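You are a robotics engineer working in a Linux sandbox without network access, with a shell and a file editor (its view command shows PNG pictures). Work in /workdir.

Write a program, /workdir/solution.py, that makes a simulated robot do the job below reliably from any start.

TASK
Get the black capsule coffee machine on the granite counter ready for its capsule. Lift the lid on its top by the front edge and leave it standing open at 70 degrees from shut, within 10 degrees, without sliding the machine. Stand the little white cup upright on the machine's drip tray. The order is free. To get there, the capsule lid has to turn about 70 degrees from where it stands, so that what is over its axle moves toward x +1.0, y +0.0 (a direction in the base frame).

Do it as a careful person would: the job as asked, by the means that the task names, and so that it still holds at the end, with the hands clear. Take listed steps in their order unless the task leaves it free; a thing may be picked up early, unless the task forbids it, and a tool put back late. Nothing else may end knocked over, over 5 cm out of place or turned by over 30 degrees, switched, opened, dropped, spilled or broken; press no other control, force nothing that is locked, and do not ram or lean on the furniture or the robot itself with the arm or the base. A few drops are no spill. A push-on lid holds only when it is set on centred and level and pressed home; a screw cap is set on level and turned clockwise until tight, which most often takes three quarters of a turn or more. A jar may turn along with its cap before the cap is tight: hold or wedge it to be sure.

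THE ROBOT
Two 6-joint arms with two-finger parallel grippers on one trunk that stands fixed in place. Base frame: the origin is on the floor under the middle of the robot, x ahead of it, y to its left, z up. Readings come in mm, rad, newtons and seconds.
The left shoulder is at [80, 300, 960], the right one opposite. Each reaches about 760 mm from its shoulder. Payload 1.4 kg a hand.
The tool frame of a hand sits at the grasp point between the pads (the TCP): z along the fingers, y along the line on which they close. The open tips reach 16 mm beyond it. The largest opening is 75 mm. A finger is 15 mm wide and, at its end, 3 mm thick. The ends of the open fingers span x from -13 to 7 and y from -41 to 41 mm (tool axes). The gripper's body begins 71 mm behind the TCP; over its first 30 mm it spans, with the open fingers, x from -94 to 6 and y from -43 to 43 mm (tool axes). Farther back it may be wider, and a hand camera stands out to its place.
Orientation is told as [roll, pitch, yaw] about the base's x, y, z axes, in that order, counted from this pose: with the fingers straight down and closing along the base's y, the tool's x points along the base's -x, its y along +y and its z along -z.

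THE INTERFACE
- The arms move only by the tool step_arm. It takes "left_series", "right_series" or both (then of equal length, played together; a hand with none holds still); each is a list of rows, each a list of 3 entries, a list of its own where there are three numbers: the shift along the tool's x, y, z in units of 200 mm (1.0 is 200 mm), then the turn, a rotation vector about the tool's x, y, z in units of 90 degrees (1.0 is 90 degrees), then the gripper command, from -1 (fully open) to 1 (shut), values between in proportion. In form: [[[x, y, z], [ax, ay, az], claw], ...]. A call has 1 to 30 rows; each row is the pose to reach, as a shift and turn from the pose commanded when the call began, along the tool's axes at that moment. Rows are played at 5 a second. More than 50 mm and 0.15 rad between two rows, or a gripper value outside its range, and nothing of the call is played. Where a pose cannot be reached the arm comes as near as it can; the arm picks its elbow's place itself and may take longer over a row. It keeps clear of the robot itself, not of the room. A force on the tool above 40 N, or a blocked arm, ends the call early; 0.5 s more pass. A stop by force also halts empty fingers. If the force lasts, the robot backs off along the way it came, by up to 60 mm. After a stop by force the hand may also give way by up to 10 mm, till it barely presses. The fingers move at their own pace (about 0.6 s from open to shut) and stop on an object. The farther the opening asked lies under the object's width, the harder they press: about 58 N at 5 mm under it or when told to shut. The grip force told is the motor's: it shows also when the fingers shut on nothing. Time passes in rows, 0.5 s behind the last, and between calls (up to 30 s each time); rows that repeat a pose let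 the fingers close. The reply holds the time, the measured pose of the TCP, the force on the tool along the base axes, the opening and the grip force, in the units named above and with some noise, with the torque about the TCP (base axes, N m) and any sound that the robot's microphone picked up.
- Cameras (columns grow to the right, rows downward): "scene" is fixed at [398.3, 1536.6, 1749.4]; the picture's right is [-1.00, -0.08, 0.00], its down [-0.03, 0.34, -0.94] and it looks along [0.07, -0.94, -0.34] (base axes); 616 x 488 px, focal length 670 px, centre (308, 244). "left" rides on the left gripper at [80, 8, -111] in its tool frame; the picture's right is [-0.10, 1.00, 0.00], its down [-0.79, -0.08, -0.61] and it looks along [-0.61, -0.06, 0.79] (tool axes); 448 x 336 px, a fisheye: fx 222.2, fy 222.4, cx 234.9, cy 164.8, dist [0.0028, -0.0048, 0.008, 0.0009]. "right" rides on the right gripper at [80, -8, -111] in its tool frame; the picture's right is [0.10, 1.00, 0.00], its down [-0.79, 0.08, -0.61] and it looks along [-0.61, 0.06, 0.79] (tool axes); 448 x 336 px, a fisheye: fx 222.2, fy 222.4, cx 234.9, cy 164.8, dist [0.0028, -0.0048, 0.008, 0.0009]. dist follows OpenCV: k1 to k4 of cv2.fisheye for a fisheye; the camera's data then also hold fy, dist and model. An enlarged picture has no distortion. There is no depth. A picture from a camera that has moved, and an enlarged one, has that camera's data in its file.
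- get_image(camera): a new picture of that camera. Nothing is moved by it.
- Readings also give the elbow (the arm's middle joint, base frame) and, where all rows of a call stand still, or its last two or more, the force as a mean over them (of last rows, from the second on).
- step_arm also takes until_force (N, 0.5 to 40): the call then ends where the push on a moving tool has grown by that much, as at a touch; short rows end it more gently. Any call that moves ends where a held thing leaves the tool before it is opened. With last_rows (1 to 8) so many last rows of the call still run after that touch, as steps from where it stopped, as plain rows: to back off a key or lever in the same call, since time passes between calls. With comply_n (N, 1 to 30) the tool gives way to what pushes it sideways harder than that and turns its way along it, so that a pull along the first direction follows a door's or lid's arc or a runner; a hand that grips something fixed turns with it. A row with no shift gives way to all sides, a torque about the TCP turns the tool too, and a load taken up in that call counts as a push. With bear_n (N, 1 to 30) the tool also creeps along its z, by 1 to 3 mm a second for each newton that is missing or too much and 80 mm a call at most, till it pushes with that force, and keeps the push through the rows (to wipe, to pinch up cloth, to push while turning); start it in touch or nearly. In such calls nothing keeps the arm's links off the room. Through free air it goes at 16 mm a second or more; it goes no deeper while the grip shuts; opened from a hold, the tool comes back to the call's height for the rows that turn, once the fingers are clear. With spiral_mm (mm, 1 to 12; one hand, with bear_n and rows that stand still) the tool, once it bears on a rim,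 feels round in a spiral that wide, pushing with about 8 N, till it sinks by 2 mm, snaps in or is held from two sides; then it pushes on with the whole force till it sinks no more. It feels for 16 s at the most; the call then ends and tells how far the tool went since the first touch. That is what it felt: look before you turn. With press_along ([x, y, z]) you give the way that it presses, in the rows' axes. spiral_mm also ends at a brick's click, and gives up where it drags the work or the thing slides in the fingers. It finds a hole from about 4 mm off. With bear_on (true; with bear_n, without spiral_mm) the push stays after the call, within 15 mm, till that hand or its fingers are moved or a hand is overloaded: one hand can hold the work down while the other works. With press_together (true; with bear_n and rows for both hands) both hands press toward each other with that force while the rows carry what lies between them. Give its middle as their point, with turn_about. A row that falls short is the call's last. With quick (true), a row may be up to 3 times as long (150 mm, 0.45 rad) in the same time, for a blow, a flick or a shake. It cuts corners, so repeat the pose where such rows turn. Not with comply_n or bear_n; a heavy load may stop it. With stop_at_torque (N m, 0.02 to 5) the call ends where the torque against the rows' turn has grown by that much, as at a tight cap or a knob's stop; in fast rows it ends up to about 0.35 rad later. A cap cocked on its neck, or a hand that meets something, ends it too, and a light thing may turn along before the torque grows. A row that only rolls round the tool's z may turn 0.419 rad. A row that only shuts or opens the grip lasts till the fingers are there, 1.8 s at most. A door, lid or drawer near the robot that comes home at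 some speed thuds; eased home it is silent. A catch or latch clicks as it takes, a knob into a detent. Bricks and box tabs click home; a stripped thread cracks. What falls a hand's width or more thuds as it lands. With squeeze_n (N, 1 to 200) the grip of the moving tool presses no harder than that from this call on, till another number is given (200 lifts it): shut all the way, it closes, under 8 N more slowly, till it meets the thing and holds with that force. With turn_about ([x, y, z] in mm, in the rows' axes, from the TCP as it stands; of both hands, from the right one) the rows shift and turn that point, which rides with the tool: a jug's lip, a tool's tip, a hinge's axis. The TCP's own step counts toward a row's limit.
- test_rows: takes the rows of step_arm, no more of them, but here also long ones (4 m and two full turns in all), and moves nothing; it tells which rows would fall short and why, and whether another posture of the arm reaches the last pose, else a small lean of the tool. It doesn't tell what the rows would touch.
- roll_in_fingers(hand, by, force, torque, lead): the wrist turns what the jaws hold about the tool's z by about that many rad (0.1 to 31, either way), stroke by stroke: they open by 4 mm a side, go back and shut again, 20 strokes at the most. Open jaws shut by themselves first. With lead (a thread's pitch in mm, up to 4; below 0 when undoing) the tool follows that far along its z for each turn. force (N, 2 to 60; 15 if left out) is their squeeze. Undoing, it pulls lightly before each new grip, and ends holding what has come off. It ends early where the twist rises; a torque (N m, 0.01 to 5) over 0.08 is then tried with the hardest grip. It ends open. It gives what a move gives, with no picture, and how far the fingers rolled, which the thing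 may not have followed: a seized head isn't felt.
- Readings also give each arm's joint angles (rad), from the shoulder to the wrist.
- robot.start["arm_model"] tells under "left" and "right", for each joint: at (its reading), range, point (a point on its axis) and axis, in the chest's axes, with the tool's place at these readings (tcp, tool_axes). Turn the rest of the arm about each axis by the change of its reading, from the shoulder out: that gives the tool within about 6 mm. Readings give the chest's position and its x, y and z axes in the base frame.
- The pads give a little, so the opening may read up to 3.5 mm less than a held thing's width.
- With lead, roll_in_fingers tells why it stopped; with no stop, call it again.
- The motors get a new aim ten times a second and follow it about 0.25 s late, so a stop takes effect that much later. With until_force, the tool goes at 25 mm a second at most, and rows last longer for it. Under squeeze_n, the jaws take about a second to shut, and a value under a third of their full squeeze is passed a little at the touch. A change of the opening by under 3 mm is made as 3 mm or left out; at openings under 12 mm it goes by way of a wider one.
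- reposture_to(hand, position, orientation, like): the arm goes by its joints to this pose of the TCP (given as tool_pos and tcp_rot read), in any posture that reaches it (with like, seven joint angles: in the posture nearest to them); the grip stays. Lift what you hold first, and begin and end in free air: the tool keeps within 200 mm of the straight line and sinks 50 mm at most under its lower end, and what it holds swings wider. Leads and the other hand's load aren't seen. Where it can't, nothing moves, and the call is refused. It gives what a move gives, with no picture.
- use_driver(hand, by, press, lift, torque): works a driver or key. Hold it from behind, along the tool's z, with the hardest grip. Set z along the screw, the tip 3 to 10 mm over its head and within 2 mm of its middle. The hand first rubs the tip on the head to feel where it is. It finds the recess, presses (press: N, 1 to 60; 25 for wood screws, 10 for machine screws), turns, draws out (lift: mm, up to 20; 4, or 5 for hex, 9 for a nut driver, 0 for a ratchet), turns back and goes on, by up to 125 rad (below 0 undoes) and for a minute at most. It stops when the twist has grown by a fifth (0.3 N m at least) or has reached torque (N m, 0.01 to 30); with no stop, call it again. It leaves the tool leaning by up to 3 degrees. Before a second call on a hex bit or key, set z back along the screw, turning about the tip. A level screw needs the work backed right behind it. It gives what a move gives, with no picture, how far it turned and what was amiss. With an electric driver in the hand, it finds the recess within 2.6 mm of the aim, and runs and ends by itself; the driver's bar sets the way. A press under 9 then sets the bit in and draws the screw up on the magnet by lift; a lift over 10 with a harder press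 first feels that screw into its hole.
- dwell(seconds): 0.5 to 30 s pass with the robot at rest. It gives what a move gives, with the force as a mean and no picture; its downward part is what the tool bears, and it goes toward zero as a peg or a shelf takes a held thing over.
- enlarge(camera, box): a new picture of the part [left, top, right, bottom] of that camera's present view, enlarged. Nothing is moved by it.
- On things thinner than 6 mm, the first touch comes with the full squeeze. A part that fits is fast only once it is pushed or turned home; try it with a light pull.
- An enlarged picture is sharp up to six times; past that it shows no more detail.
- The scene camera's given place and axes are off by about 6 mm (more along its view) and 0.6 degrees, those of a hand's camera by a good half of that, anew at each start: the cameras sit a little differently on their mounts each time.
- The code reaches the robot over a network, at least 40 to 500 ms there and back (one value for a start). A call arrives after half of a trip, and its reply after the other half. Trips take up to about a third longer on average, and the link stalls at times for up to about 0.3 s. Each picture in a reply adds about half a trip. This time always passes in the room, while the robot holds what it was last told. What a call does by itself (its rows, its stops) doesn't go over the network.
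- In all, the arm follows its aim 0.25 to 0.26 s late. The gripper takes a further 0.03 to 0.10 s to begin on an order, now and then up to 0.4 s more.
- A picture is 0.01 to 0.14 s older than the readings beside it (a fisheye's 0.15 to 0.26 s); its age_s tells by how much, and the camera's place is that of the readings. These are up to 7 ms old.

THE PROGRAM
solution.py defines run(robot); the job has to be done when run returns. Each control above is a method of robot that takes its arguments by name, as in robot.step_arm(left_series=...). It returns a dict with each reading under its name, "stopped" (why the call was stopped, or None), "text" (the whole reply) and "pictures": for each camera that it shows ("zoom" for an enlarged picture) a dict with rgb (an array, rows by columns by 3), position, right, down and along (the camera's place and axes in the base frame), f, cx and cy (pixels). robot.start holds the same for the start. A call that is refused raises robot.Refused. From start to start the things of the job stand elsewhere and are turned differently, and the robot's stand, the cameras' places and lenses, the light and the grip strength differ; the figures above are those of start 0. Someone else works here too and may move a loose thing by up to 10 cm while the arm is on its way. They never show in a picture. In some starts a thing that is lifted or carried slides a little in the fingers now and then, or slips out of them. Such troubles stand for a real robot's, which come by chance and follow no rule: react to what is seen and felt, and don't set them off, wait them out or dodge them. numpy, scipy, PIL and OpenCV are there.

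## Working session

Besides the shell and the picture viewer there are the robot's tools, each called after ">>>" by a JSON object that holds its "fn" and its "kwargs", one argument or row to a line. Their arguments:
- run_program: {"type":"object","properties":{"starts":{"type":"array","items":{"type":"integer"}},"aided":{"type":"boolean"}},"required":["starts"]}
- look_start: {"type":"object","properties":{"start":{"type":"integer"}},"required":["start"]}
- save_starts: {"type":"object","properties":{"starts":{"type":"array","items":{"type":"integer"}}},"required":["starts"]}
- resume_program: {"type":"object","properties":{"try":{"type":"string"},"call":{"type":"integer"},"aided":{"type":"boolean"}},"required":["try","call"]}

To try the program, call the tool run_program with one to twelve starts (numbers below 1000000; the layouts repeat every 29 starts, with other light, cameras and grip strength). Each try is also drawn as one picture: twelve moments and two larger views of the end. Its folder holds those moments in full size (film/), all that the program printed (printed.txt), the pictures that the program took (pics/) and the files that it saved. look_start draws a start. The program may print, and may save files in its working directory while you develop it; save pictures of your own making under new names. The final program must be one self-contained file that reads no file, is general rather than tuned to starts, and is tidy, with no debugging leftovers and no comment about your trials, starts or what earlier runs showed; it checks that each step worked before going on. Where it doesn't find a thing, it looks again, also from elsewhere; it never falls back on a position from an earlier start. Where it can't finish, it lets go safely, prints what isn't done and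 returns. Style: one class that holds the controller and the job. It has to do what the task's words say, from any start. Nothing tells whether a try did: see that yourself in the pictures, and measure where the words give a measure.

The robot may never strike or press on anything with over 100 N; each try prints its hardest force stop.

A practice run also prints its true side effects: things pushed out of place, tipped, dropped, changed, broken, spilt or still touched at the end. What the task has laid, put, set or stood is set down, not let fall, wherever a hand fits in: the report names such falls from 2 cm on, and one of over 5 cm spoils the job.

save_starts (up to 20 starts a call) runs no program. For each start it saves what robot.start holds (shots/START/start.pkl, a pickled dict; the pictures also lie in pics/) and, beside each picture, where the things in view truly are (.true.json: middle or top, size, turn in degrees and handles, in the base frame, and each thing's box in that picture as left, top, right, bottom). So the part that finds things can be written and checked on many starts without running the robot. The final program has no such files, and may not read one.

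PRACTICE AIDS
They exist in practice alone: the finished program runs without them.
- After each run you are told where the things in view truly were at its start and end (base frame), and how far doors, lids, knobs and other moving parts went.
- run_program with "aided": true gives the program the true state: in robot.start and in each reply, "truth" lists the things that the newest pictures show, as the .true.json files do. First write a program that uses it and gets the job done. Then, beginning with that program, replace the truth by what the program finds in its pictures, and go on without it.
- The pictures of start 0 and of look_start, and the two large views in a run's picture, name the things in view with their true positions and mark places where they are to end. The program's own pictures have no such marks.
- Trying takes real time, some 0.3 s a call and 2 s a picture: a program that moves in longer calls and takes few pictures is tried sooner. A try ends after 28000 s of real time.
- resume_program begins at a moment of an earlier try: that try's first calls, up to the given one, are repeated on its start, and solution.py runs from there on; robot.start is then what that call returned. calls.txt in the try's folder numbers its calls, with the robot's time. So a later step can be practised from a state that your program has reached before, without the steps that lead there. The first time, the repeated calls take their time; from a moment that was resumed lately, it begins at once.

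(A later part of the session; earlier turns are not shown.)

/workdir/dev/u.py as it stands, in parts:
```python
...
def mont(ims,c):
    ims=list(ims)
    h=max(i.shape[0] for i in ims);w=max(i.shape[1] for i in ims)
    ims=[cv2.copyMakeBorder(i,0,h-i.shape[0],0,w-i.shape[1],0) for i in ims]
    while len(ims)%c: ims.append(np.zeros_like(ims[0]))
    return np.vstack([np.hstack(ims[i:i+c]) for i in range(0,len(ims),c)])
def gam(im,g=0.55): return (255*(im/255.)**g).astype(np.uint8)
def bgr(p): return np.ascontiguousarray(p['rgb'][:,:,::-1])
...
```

```bash
cd /workdir; ls; cat dev/base.py; cat dev/kin.py; cat dev/e7.py; cat dev/u.py
```

```text
dev
pics
runs
shots
solution.py
start0
v
import numpy as np, pickle, cv2
from scipy.spatial.transform import Rotation as Rot
DOWN=np.diag([-1.,1.,-1.])
def rz(a): return Rot.from_euler('z',a,degrees=True).as_matrix()
def ry(a): return Rot.from_euler('y',a,degrees=True).as_matrix()
def aim(az,pitch,roll=0.): return rz(az)@ry(pitch-90)@DOWN@rz(roll)
def ik(hand,p,R):
    """returns dict of j4 reach, angles deg"""
    s=1 if hand=='left' else -1
    W=p-166.2*R[:,2]-44.2*R[:,0]
    v=W-[60,300*s,960]; a=np.arctan2(v[1],v[0]); e=np.array([np.cos(a),np.sin(a),0]); n=np.array([-e[1],e[0],0])
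    z=R[:,2]; side=np.arcsin(z@n); pit=np.arctan2(z[2],z@e)
    r=v@e-20-74*np.cos(pit); h=v[2]-74*np.sin(pit); D=np.hypot(r,h)
    L1,L2=264.,252.2
    c1=np.clip((L1*L1+D*D-L2*L2)/(2*L1*D),-1,1); c2=np.clip((L2*L2+D*D-L1*L1)/(2*L2*D),-1,1)
    up=np.arctan2(h,r)+np.arccos(c1); fore=np.arctan2(h,r)-np.arccos(c2)
    x0=e*np.sin(pit)-np.array([0,0,1])*np.cos(pit)
    roll=np.arctan2(np.cross(x0,R[:,0])@z,x0@R[:,0])
    return dict(D=round(D),j1=round(np.degrees(a)),j2=round(90-np.degrees(up)),j3=round(np.degrees(up-fore)+13.7),j4=round(np.degrees(fore-pit)-13.7),j5=round(np.degrees(side)),j6=round(np.degrees(roll)))
class C:
    def __init__(s,robot):
        s.r=robot; s.last=robot.start; s.log=[]; s.claw={'left':-1.,'right':-1.}
        s.cmd={h:s.pose(h) for h in('left','right')}
    def pose(s,h):
        return np.array(s.last[h+'_tool_pos'],float),Rot.from_euler('xyz',s.last[h+'_tcp_rot']).as_matrix()@DOWN
    def upd(s,o):
        s.last={**s.last,**o}
        x=[l for l in o['text'].split('\n') if not l.startswith(('left_','right_','time_s','chest','left joints','right joints','stops so far'))]
        if x: print('  TEXT',x)
        return o
    def move(s,h,p,R,step=35.,turn=0.12,claw=None,hold=0,quiet=False,**kw):
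        p=np.array(p,float)
        if claw is not None: s.claw[h]=claw
        while True:
            p0,R0=s.cmd[h]; d=R0.T@(p-p0); w=Rot.from_matrix(R0.T@R).as_rotvec()
            n=max(1,int(np.ceil(max(np.linalg.norm(d)/step,np.linalg.norm(w)/turn)))); m=min(n,30-hold)
            rows=[[list(d*k/n/200),list(w*k/n/(np.pi/2)),s.claw[h]] for k in list(range(1,m+1))+[m]*hold]
            o=s.upd(s.r.step_arm(**{h+'_series':rows},**kw))
            s.cmd[h]=(p0+R0@d*m/n,R0@Rot.from_rotvec(w*m/n).as_matrix())
            if o['stopped']: print('STOP',o['stopped']); s.cmd[h]=s.pose(h); break
            if m==n: break
        q,Q=s.pose(h)
        if not quiet: print(h,'t',o['time_s'],'to',p.round(),'err',(q-p).round(1),np.degrees(Rot.from_matrix(Q@R.T).as_rotvec()).round(1),'F',o[h+'_ft_force'],'w',o[h+'_width'],list(o['pictures']))
        return o
    def pic(s,cam,box=None,tag=''):
        o=s.r.get_image(camera=cam) if box is None else s.r.enlarge(camera=cam,box=[int(b) for b in box])
        p=dict(o['pictures'][cam if box is None else 'zoom']); p['truth']=o.get('truth'); p['cam']=cam; p['tag']=tag; p['box']=box
        p['state']={k:v for k,v in s.last.items() if k not in('pictures','truth','text')}
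        s.log.append(p); return p
    def save(s): pickle.dump(s.log,open('log.pkl','wb'))
    def zoom_scene(s,X,half,tag=''):
        p=s.r.start['pictures']['scene'] if 'scene' in s.r.start['pictures'] else s.pic('scene')
        d=np.array(X,float)-p['position']; z=d@p['along']; c=np.array([p['cx']+p['f']*(d@p['right'])/z,p['cy']+p['f']*(d@p['down'])/z]); r=half*p['f']/z
        c=np.clip(c,[r*1.26,r],[616-r*1.26,488-r])
        return s.pic('scene',[c[0]-r*1.26,c[1]-r,c[0]+r*1.26,c[1]+r],tag)
    def zoom(s,h,X,half,tag=''):
        p,R=s.pose(h); sg=1 if h=='left' else -1
        d=R.T@(np.array(X,float)-p)-[80,8*sg,-111]
        x,y,z=d@[-0.1*sg,1,0],d@[-0.79,-0.08*sg,-0.61],d@[-0.61,-0.06*sg,0.79]
        r=np.hypot(x,y); t=np.arctan2(r,z); c=np.array([235+222*t*x/r,165+222*t*y/r]); w=min(160,222*half/np.linalg.norm(d))
        c=np.clip(c,[w,w],[448-w,336-w])
        return s.pic(h,[c[0]-w,c[1]-w,c[0]+w,c[1]+w],tag)
    def settle(s,h,p,R,tol=1.5,n=4,quiet=False,**kw):
        p=np.array(p,float); s.move(h,p,R,quiet=True,**kw); errs=[]
        for i in range(n+1):
            q,Q=s.pose(h); e=p-q; w=Rot.from_matrix(R@Q.T).as_rotvec(); errs.append(e.round(1).tolist())
            if np.linalg.norm(e)<tol or i==n: break
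            s.move(h,s.cmd[h][0]+e,Rot.from_rotvec(0.5*w).as_matrix()@s.cmd[h][1],quiet=True)
        if not quiet: print(h,'settle',p.round(),errs,np.degrees(w).round(1),s.last[h+'_ft_force'])
    def shift(s,h,d,**kw):
        return s.move(h,s.cmd[h][0]+d,s.cmd[h][1],quiet=True,**kw)
    def tr(s,name):
        o=s.r.get_image(camera='scene')
        return [t for t in o['truth'] if t['name']==name][0]
    def both(s,goals,n=1,**kw):
        ser={}
        for h,(p,R) in goals.items():
            p0,R0=s.cmd[h]; d=R0.T@(p-p0); w=Rot.from_matrix(R0.T@R).as_rotvec()
            n=max(n,int(np.ceil(max(np.linalg.norm(d)/35,np.linalg.norm(w)/0.12))))
        for h,(p,R) in goals.items():
            p0,R0=s.cmd[h]; d=R0.T@(p-p0); w=Rot.from_matrix(R0.T@R).as_rotvec()
            ser[h+'_series']=[[list(d*k/n/200),list(w*k/n/(np.pi/2)),s.claw[h]] for k in range(1,n+1)]
        o=s.upd(s.r.step_arm(**ser,**kw))
        for h in goals: s.cmd[h]=s.pose(h) if o['stopped'] else goals[h]
        return o
    def play(s,paths,**kw):
        ser={}
        for h,path in paths.items():
            p0,R0=s.cmd[h]
            ser[h+'_series']=[[list(R0.T@(p-p0)/200),list(Rot.from_matrix(R0.T@R).as_rotvec()/(np.pi/2)),s.claw[h]] for p,R in path]
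        o=s.upd(s.r.step_arm(**ser,**kw))
        for h in paths: s.cmd[h]=s.pose(h) if o['stopped'] else paths[h][-1]
        return o
class Arm:
    def __init__(s,model,chest):
        k=[0,1,3,4,5,6]; s.k=k
        s.at=np.array(model['at'])[k]; s.rng=np.array(model['range'])[k]; s.pt=np.array(model['point'])[k]+chest
        s.ax=np.array(model['axis'])[k]; s.ax/=np.linalg.norm(s.ax,axis=1)[:,None]
        s.tcp=np.array(model['tcp'])+chest; s.R0=Rot.from_matrix(np.array(model['tool_axes']).T).as_matrix()
    def fk(s,q):
        R=np.eye(3); t=np.zeros(3); P=[];A=[]
        for i in range(6):
            P.append(R@s.pt[i]+t); A.append(R@s.ax[i])
            Ri=cv2.Rodrigues(s.ax[i]*(q[i]-s.at[i]))[0]
            t=R@(s.pt[i]-Ri@s.pt[i])+t; R=R@Ri
        p=R@s.tcp+t; P=np.array(P);A=np.array(A)
        return p,R@s.R0,np.vstack([np.cross(A,p-P).T/1000,A.T])
    def ik(s,p,R,q):
        q=np.array(q,float)
        for i in range(40):
            pp,RR,J=s.fk(q); e=np.r_[(p-pp)/1000,Rot.from_matrix(R@RR.T).as_rotvec()]
            if np.abs(e).max()<1e-5: break
            d=np.linalg.solve(J.T@J+1e-6*np.eye(6),J.T@e); q+=d*min(1,0.3/np.abs(d).max())
        return q
K=np.array([110,130,90,17.5,17.5,17.5])
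def loaded(A,q0,p,R,F,tip=0.):
    q=A.ik(np.array(p,float),R,q0); _,_,J=A.fk(q); F=np.array(F,float)
    return A.fk(q+J.T@np.r_[F,np.cross(R[:,2]*tip/1000,F)]/K)[:2]
def run(robot):
    c=C(robot); np.set_printoptions(suppress=True,linewidth=200)
    A={h:Arm(robot.start['arm_model'][h],np.array([0,0,960.])) for h in('left','right')}
    J=lambda h: np.array(c.last[h+'_joint angles'])[A[h].k]
    T={t['name']:t for t in robot.start['truth']}
    y0=T['capsule coffee machine']['centre'][1]
    for h in('left','right'):
        p,R=c.pose(h); c.move(h,[min(p[0],370),p[1],1000],DOWN,quiet=True)
    R=aim(-15,0,-90)
    c.move('left',[420,y0+60,1170],aim(-10,45),quiet=True)
    c.settle('left',[490,y0+20,1222],R,quiet=True)
    c.settle('left',[566,y0,1222],R,quiet=True)
    Rr=aim(45,40,90); tip=np.array([540,y0-15,932.]); ph=tip-16*Rr[:,2]
    c.move('right',[400,y0-150,1040],Rr,claw=1,quiet=True)
    c.settle('right',ph+[-50,-50,30],Rr,quiet=True)
    c.settle('right',ph+[0,0,12],Rr,quiet=True)

    c.move('right',*loaded(A['right'],J('right'),ph,Rr,[0,0,-8],16),quiet=True,hold=4)
    ph=c.pose('right')[0]
    c.move('left',*c.cmd['left'],claw=1,hold=6,squeeze_n=58,quiet=True)
    q0,R=c.pose('left'); r0=c.pose('right')[0]
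    for F in (22,28,34,40,46,52):
        prof=list(np.linspace(0,F,13)[1:])+[F]*3+list(np.linspace(F,0,11)[1:])
        o=c.play({'left':[loaded(A['left'],J('left'),q0,R,[0.55*f,0,0.83*f]) for f in prof],'right':[loaded(A['right'],J('right'),ph,Rr,[-0.1*f,0,-8-0.75*f],16) for f in prof]})
        q,Q=c.pose('left'); T={t['name']:t for t in robot.get_image(camera='scene')['truth']}
        print(F,(q-q0).round(1),(c.pose('right')[0]-r0).round(1),c.last['left_ft_force'],c.last['right_ft_force'],c.last['left_width'],T['capsule lid']['now'],T['capsule coffee machine']['centre'])
        if T['capsule lid']['now']>1 or o['stopped'] or abs(T['capsule coffee machine']['centre'][0]-667)>8: break
    c.move('left',*c.cmd['left'],claw=0,hold=4,quiet=True)
    c.move('left',c.pose('left')[0]-90*R[:,2],R,quiet=True)
    print(c.tr('capsule lid')['now'])
import json,pickle,glob,numpy as np,cv2,sys
def mont(ims,c):
    ims=list(ims)
    h=max(i.shape[0] for i in ims);w=max(i.shape[1] for i in ims)
    ims=[cv2.copyMakeBorder(i,0,h-i.shape[0],0,w-i.shape[1],0) for i in ims]
    while len(ims)%c: ims.append(np.zeros_like(ims[0]))
    return np.vstack([np.hstack(ims[i:i+c]) for i in range(0,len(ims),c)])
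def gam(im,g=0.55): return (255*(im/255.)**g).astype(np.uint8)
def bgr(p): return np.ascontiguousarray(p['rgb'][:,:,::-1])
def ray(p,u,v): return p['along']+p['right']*(u-p['cx'])/p['f']+p['down']*(v-p['cy'])/p['f']
def hit(p,u,v,ax,val):
    d=ray(p,u,v); t=(val-p['position'][ax])/d[ax]; return p['position']+t*d
def proj(p,X):
    d=np.array(X,float)-p['position']; z=d@p['along']
    return np.stack([p['cx']+p['f']*(d@p['right'])/z,p['cy']+p['f']*(d@p['down'])/z],-1)
np.set_printoptions(precision=1,suppress=True,linewidth=200)
def projc(p,X):
    d=np.array(X,float)-p['position']; x,y,z=d@p['right'],d@p['down'],d@p['along']
    if p.get('model')=='fisheye':
        r=np.hypot(x,y)+1e-9; t=np.arctan2(r,z); k=p['dist']; t=t*(1+k[0]*t**2+k[1]*t**4+k[2]*t**6+k[3]*t**8)
        return np.stack([p['cx']+p['f']*t*x/r,p['cy']+p['fy']*t*y/r],-1)
    z=np.maximum(z,1)
    return np.stack([p['cx']+p['f']*x/z,p['cy']+p.get('fy',p['f'])*y/z],-1)
def seg(a,b,n=12): return np.linspace(np.array(a,float),np.array(b,float),n)
def boxl(x0,x1,y0,y1,z0,z1):
    L=[]
    for y in(y0,y1):
        for z in(z0,z1): L.append(seg([x0,y,z],[x1,y,z]))
        for x in(x0,x1): L.append(seg([x,y,z0],[x,y,z1]))
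    for x in(x0,x1):
        for z in(z0,z1): L.append(seg([x,y0,z],[x,y1,z]))
    return L
def circ(c,r,ax=2,n=40):
    t=np.linspace(0,2*np.pi,n); P=np.zeros((n,3)); i,j=[k for k in range(3) if k!=ax]; P[:,i]=r*np.cos(t); P[:,j]=r*np.sin(t); return P+c
def draw(p,L,S=2,col=(0,255,0),g=0.7,im=None):
    if im is None: im=cv2.resize(gam(bgr(p),g),None,fx=S,fy=S,interpolation=cv2.INTER_CUBIC)
    for l in L:
        uv=np.clip(projc(p,l)*S-0.5,-5000,5000)
        cv2.polylines(im,[np.round(uv*16).astype(np.int32)],False,col,1,cv2.LINE_AA,4)
    return im
def cupaxis(t): a=np.radians(t['yaw']); return np.array(t['centre'][:2])-12.5*np.array([np.cos(a),np.sin(a)])
```

```bash
cd /workdir; ls runs; cat shots/0/pics/000_scene.true.json 2>/dev/null | head -150; ls shots/0 shots/0/pics
```

```text
003_start1
003_start29
004_start29
005_start1
006_start1
007_start1
008_start1
009_start3
010_start3
011_start0
012_start0
013_start0
013_start2
014_start2
015_start2
{"time_s": 0.0, "things": [{"name": "capsule lid", "centre": [608.0, 100.0, 1139.0], "handles": [[564.0, 100.0, 1222.0]], "moves": "turns", "axis": [0.0, 1.0, 0.0], "pivot": [662.0, 100.0, 1127.0], "now": -0.0, "shut_open": [0.0, 75.0], "box": [250, 245, 297, 294]}, {"name": "espresso cup", "centre": [510.0, -213.0, 944.0], "size": [91.0, 66.0, 58.0], "yaw": -179.0, "tilt": 0, "foot_top_z": [915.0, 973.0], "handles": [[470.0, -214.0, 946.0]], "box": [310, 288, 341, 315]}, {"name": "coffee machine drip tray", "top": [557.0, 100.0, 932.0], "size": [90.0, 90.0], "yaw": -90.0}, {"name": "detergent drawer", "centre": [545.0, -315.0, 795.0], "handles": [[461.0, -315.0, 788.0]], "moves": "slides", "axis": [-1.0, 0.0, 0.0], "now": 0.0, "shut_open": [0.0, 150.0]}, {"name": "washer program dial", "centre": [476.0, -492.0, 805.0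], "handles": [[467.0, -492.0, 805.0]], "moves": "turns", "axis": [1.0, 0.0, 0.0], "pivot": [485.0, -492.0, 805.0], "now": -0.0, "shut_open": [0.0, 310.0]}, {"name": "mild roast capsule", "centre": [670.0, -200.0, 928.0], "size": [35.0, 35.0, 27.0], "yaw": 0.0, "tilt": 0, "foot_top_z": [915.0, 942.0]}, {"name": "washer hot wash button", "centre": [484.0, -602.0, 772.0], "handles": [[482.0, -602.0, 772.0]], "moves": "slides", "axis": [1.0, 0.0, 0.0], "now": -0.0, "shut_open": [0.0, 2.0]}, {"name": "capsule coffee machine", "centre": [667.0, 100.0, 1017.0], "size": [120.0, 323.0, 205.0], "yaw": -90.0, "tilt": 0, "foot_top_z": [915.0, 1120.0], "box": [183, 278, 319, 378]}, {"name": "washer fast spin button", "centre": [484.0, -650.0, 772.0], "handles": [[482.0, -650.0, 772.0]], "moves": "slides", "axis": [1.0, 0.0, 0.0], "now": -0.0, "shut_open": [0.0, 2.0]}, {"name": "utensil drawer", "centre": [694.0, 25.0, 784.0], "handles": [[468.0, 25.0, 801.0]], "moves": "slides", "axis": [-1.0, 0.0, 0.0], "now": 0.0, "shut_open": [0.0, 440.0]}, {"name": "washer extra rinse button", "centre": [484.0, -698.0, 772.0], "handles": [[482.0, -698.0, 772.0]], "moves": "slides", "axis": [1.0, 0.0, 0.0], "now": -0.0, "shut_open": [0.0, 2.0]}, {"name": "water tank", "centre": [780.0, 100.0, 1012.0], "size": [88.0, 84.0, 170.0], "yaw": -90.0, "tilt": 0, "foot_top_z": [927.0, 1097.0], "box": [185, 287, 223, 366]}]}shots/0:
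pics
start.pkl

shots/0/pics:
000_left.json
000_left.png
000_left.true.json
000_right.json
000_right.png
000_right.true.json
000_scene.json
000_scene.png
000_scene.true.json
```

View /workdir/start0/pics/000_scene.png

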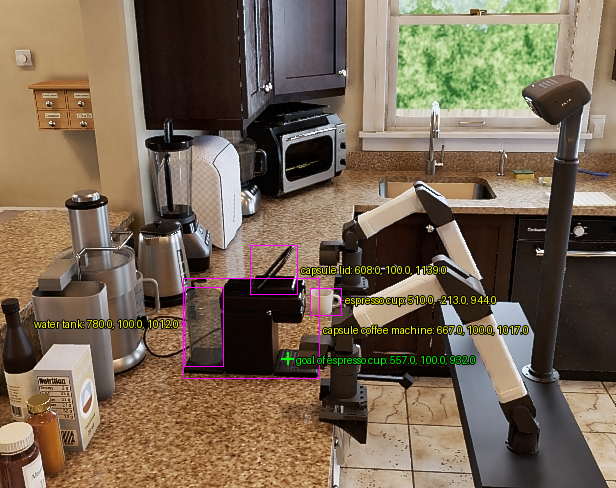

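```bash
cd /workdir; ls v; ls runs/015_start2 runs/015_start2/film runs/006_start1 runs/003_start1; cat runs/015_start2/printed.txt; cat runs/015_start2/calls.txt
```

```text
m1.png
m2.png
m3.png
runs/003_start1:
calls.txt
film.png
printed.txt
solution.py
zooms.pkl

runs/006_start1:
calls.txt
film
film.png
log.pkl
pics
printed.txt
solution.py

runs/015_start2:
calls.txt
film
film.png
pics
printed.txt
solution.py

runs/015_start2/film:
00_0s.png
01_8s.png
02_15s.png
03_21s.png
04_31s.png
05_31s.png
06_37s.png
07_43s.png
08_43s.png
09_46s.png
10_50s.png
11_50s.png
22 [ 0.  -0.7  0.1] [-1.3 -0.6  0.3] [1.2, 0.0, 2.2] [-2.6, -1.9, 2.1] 12.4 0.0 [667.0, 100.0, 1017.0]
28 [-0.1 -1.2  0.2] [-1.8 -0.7 -0.2] [0.9, 0.1, 2.4] [-6.7, -5.6, 3.5] 12.4 0.0 [667.0, 100.0, 1017.0]
34 [-0.2 -1.1  0.2] [-1.3 -2.5  0.3] [1.9, -0.5, 4.1] [-0.1, -0.5, 4.6] 12.4 0.0 [667.0, 100.0, 1017.0]
  TEXT ['stopped in row 15 (left hand): the force on the tool passed its limit at 40 N (the readings are from after the stop); the commanded pose is now the measured one']
40 [-2.8  1.6  0.9] [0.2 3.4 0.7] [-10.5, 3.3, -4.7] [-6.3, -4.6, 0.3] 12.4 0.0 [664.0, 101.0, 1017.0]
-0.0
1 1.4 s step_arm
2 2.8 s step_arm
3 4.8 s step_arm
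4 8.4 s step_arm
5 9.2 s step_arm
6 10.4 s step_arm
7 11.2 s step_arm
8 12.0 s step_arm
9 12.9 s step_arm
10 15.5 s step_arm
11 16.9 s step_arm
12 17.7 s step_arm
13 18.5 s step_arm
14 19.4 s step_arm
15 20.6 s step_arm
16 21.4 s step_arm
17 23.2 s step_arm
18 25.6 s step_arm
19 31.2 s step_arm
20 31.3 s get_image
21 37.0 s step_arm
22 37.1 s get_image
23 42.8 s step_arm
24 42.9 s get_image
25 46.4 s step_arm
26 46.5 s get_image
27 48.3 s step_arm
28 49.5 s step_arm
29 49.6 s get_image
```

```bash
cd /workdir; cat > /tmp/a.py <<'E'
import sys; sys.path.insert(0,'dev')
from u import *
L=pickle.load(open('runs/003_start1/zooms.pkl','rb'))
print(type(L),len(L))
for i,p in enumerate(L if isinstance(L,list) else L.values()): print(i,p['rgb'].shape,p['position'],p['f'])
for r in ['runs/004_start29','runs/005_start1','runs/006_start1']:
    L=pickle.load(open(r+'/log.pkl','rb'))
    for i,p in enumerate(L): print(r,i,p['cam'],p['tag'],p['box'],p['position'])
E
python3 /tmp/a.py
```

```text
<class 'list'> 5
0 (488, 616, 3) [ 683.8 -856.8 1361.5] 1189.1
1 (488, 616, 3) [ 683.8 -856.8 1361.5] 2164.0
2 (488, 616, 3) [ 683.8 -856.8 1361.5] 2447.8
3 (488, 616, 3) [ 683.8 -856.8 1361.5] 3089.8
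4 (488, 616, 3) [ 683.8 -856.8 1361.5] 2148.4
runs/004_start29 0 right  None [ 301.7 -259.2 1152.8]
runs/004_start29 1 right  [84, 0, 384, 225] [ 301.7 -259.2 1152.8]
runs/004_start29 2 right  None [ 308.6 -191.1 1128.4]
runs/004_start29 3 right  [84, 0, 384, 225] [ 308.6 -191.  1128.4]
runs/004_start29 4 left  None [ 293.1  191.3 1162. ]
runs/004_start29 5 left  [84, 0, 384, 225] [ 293.1  191.3 1162. ]
runs/004_start29 6 scene  [np.float64(269.0496260077801), np.float64(213.8932851258416), np.float64(562.3055833314725), np.float64(446.6361083986133)] [ 570.1  845.3 1449.2]
runs/004_start29 7 left  None [ 294.   107.8 1082.1]
runs/004_start29 8 left  [84, 0, 384, 225] [ 294.   107.8 1082.1]
runs/004_start29 9 scene  [np.float64(263.93312603884186), np.float64(242.4418942089638), np.float64(531.3483718352331), np.float64(454.67621626959175)] [ 570.1  845.3 1449.2]
runs/004_start29 10 left  None [295.  106.4 995.1]
runs/004_start29 11 left  [84, 0, 384, 225] [295.  106.4 995.1]
runs/004_start29 12 scene  [np.float64(264.64533210013064), np.float64(272.0005885141089), np.float64(527.7386294164664), np.float64(480.804792733423)] [ 570.1  845.3 1449.2]
runs/004_start29 13 left  None [306.1 108.  947. ]
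runs/004_start29 14 left  [84, 0, 384, 225] [306.1 108.  947. ]
runs/004_start29 15 scene  [np.float64(264.78501966209507), np.float64(277.79804260325943), np.float64(527.0306375231028), np.float64(485.9294853500909)] [ 570.1  845.3 1449.2]
runs/004_start29 16 left  None [ 337.8   20.9 1231.3]
runs/004_start29 17 left  [84, 0, 384, 225] [ 337.8   20.9 1231.3]
runs/004_start29 18 scene  [np.float64(248.2044790720314), np.float64(139.6916330686274), np.float64(531.0796584396686), np.float64(364.1957436778632)] [ 570.1  845.3 1449.2]
runs/005_start1 0 left  [np.float64(166.38392731817066), np.float64(9.335526734203128), np.float64(293.88530213622977), np.float64(136.8369015522622)] [ 334.9  110.1 1153. ]
runs/005_start1 1 left  [np.float64(160.6361623306923), np.float64(0.0), np.float64(307.00829605928385), np.float64(146.37213372859156)] [ 337.3  106.1 1231.4]
runs/005_start1 2 left  [np.float64(129.10762998573887), np.float64(37.309183735511425), np.float64(255.89799367184008), np.float64(164.09954742161267)] [ 364.9  330.5 1146.9]
runs/005_start1 3 left  [np.float64(178.54654922669948), np.float64(130.31447081617966), np.float64(307.410466330076), np.float64(259.17838791955626)] [ 303.4  110.3 1034.2]
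runs/005_start1 4 scene  [np.float64(157.76110756269173), np.float64(241.6738272334487), np.float64(337.68285149635307), np.float64(384.46886210143384)] [ 683.8 -856.8 1361.5]
runs/005_start1 5 scene  [np.float64(164.40501532382422), np.float64(174.54769318268376), np.float64(317.0244604672575), np.float64(295.6742369473134)] [ 683.8 -856.8 1361.5]
runs/005_start1 6 scene  [np.float64(164.40501532382422), np.float64(174.54769318268376), np.float64(317.0244604672575), np.float64(295.6742369473134)] [ 683.8 -856.8 1361.5]
runs/005_start1 7 scene  [np.float64(329.29189082487716), np.float64(273.47467135756096), np.float64(391.93542464968306), np.float64(323.1917616947085)] [ 683.8 -856.8 1361.5]
runs/006_start1 0 scene  [np.float64(323.1895052103557), np.float64(270.17620832849497), np.float64(385.75272315625534), np.float64(319.8295559046058)] [ 683.8 -856.8 1361.5]
runs/006_start1 1 scene  [np.float64(323.1895052103557), np.float64(270.17620832849497), np.float64(385.75272315625534), np.float64(319.8295559046058)] [ 683.8 -856.8 1361.5]
runs/006_start1 2 scene  [np.float64(323.1895052103557), np.float64(270.17620832849497), np.float64(385.75272315625534), np.float64(319.8295559046058)] [ 683.8 -856.8 1361.5]
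runs/006_start1 3 scene  [np.float64(323.1895052103557), np.float64(270.17620832849497), np.float64(385.75272315625534), np.float64(319.8295559046058)] [ 683.8 -856.8 1361.5]
```

```bash
cd /workdir; cat > /tmp/a.py <<'E'
import sys; sys.path.insert(0,'dev')
from u import *
L=pickle.load(open('runs/005_start1/log.pkl','rb'))
ims=[cv2.resize(gam(bgr(L[i]),0.5),None,fx=1.3,fy=1.3,interpolation=cv2.INTER_CUBIC) for i in (0,1,2,5)]
cv2.imwrite('v/m1.png',mont(ims,2))
L=pickle.load(open('runs/006_start1/log.pkl','rb'))
cv2.imwrite('v/m2.png',mont([gam(bgr(p),0.5) for p in L],2))
E
python3 /tmp/a.py; cat runs/006_start1/printed.txt; sed -n '/^def run/,$p' runs/006_start1/solution.py
```

```text
left t 1.5 to [ 370.  297. 1000.] err [-0.4 -0.9 -5.5] [-0.4  0.9 -0.5] F [-0.1, -0.2, -1.9] w 75.0 []
right t 3.1 to [ 370. -300. 1000.] err [-0.1 -0.9 -5.9] [-0.4  0.8  0.5] F [-2.5, 0.1, -3.3] w 75.0 []
left t 5.3 to [ 420.  160. 1170.] err [ 0.2  0.1 -4.7] [ 0.3  1.1 -0.1] F [4.4, -1.4, 5.5] w 75.0 []
left settle [ 505.  100. 1186.] [[1.1, -1.8, -2.7], [0.1, 0.1, -1.9], [-0.2, 0.6, 0.3]] [ 0.2  0.1 -0. ] [4.3, 0.3, 5.1]
left settle [ 554.  100. 1173.] [[2.5, -0.9, 1.6], [2.5, -1.2, 1.6], [2.5, -1.0, 1.6], [2.2, -0.6, 1.6], [2.0, -0.7, 1.5]] [-0.5 -1.2 -0. ] [-10.2, 2.8, -4.4]
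down [ 546.2  100.9 1130.6] cmd [ 558.6   96.3 1135.3] [-4.3, 0.2, 2.5]
down [ 548.6   98.9 1129.4] cmd [ 558.6   96.3 1132.3] [-3.6, 0.8, 4.0]
down [ 551.9   96.2 1127.2] cmd [ 558.6   96.3 1129.3] [0.5, -1.7, 3.4]
down [ 553.6   95.2 1126.3] cmd [ 558.6   96.3 1126.3] [-1.0, -1.5, 4.0]
down [ 555.6   94.2 1124.4] cmd [ 558.6   96.3 1123.3] [0.4, -1.2, 2.8]
down [ 557.8   93.4 1122.8] cmd [ 558.6   96.3 1120.3] [-0.5, -0.3, 1.2]
down [ 558.8   93.1 1122.5] cmd [ 558.6   96.3 1117.3] [1.5, -2.7, 3.8]
fwd [ 558.9   93.1 1122.2] cmd [ 561.6   96.3 1117.3] [-2.9, 0.9, 2.0]
0.0 [667.0, 100.0, 1017.0]
fwd [ 559.1   92.9 1122. ] cmd [ 564.6   96.3 1117.3] [-8.2, 2.5, -2.8]
fwd [ 559.3   92.8 1121.9] cmd [ 567.6   96.3 1117.3] [-9.1, 1.7, -3.2]
0.0 [667.0, 100.0, 1017.0]
fwd [ 559.5   92.5 1121.7] cmd [ 570.6   96.3 1117.3] [-11.2, 3.4, -2.9]
fwd [ 559.9   92.6 1121.6] cmd [ 573.6   96.3 1117.3] [-16.3, 4.1, -4.6]
0.1 [668.0, 99.0, 1018.0]
fwd [ 561.6   92.1 1121.6] cmd [ 576.6   96.3 1117.3] [-13.0, 2.3, -3.0]
fwd [ 563.8   91.7 1121.8] cmd [ 579.6   96.3 1117.3] [-12.5, 2.8, -2.1]
0.0 [672.0, 99.0, 1017.0]
fwd [ 566.5   91.4 1121.5] cmd [ 582.6   96.3 1117.3] [-12.2, 2.6, -2.1]
fwd [ 570.1   90.4 1121.9] cmd [ 585.6   96.3 1117.3] [-11.0, 2.1, -1.9]
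0.0 [679.0, 98.0, 1017.0]
up [ 569.4   90.7 1122. ] cmd [ 585.6   96.3 1122.3] [-12.9, 2.7, -3.7]
up [ 568.3   91.5 1121.7] cmd [ 585.6   96.3 1127.3] [-17.2, 4.5, -7.6]
up [ 566.6   91.9 1122.2] cmd [ 585.6   96.3 1132.3] [-15.5, 3.5, -7.6]
up [ 565.9   92.3 1122.5] cmd [ 585.6   96.3 1137.3] [-12.8, 2.5, -4.8]
up [ 564.4   93.1 1123. ] cmd [ 585.6   96.3 1142.3] [-13.8, 2.7, -6.7]
up [ 563.2   93.7 1123. ] cmd [ 585.6   96.3 1147.3] [-14.0, 2.4, -6.6]
up [ 561.9   94.2 1123.5] cmd [ 585.6   96.3 1152.3] [-12.9, 4.5, -7.5]
up [ 560.8   94.8 1123.9] cmd [ 585.6   96.3 1157.3] [-13.4, 3.3, -8.1]
0.1 [679.0, 98.0, 1018.0]
def run(robot):
    c=C(robot)
    T={t['name']:t for t in robot.start['truth']}
    y0=T['capsule coffee machine']['centre'][1]
    for h in('left','right'):
        p,R=c.pose(h); c.move(h,[min(p[0],370),p[1],1000],DOWN)
    R=aim(0,28,-90)
    off=R@[0,-39,15] if R[2,1]>0 else R@[0,39,15]   # lower fingertip
    c.move('left',[420,y0+60,1170],aim(-10,45))
    c.settle('left',np.array([500,y0,1145])-off,R)
    c.settle('left',np.array([549,y0,1132])-off,R)
    c.zoom_scene([560,y0,1130],40)
    def rep(tag):
        q,Q=c.pose('left'); print(tag,(q+Q@R.T@off).round(1),'cmd',(c.cmd['left'][0]+off).round(1),c.last['left_ft_force'])
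    for i in range(7): c.shift('left',[0,0,-3]); rep('down')
    c.zoom_scene([560,y0,1130],40)
    for i in range(9):
        c.shift('left',[3,0,0]); rep('fwd'); 
        if i%2==0: print(c.tr('capsule lid')['now'],c.tr('capsule coffee machine')['centre'])
    c.zoom_scene([560,y0,1130],40)
    for i in range(8): c.shift('left',[0,0,5]); rep('up')
    print(c.tr('capsule lid')['now'],c.tr('capsule coffee machine')['centre'])
    c.zoom_scene([560,y0,1130],40)
    c.save()
```

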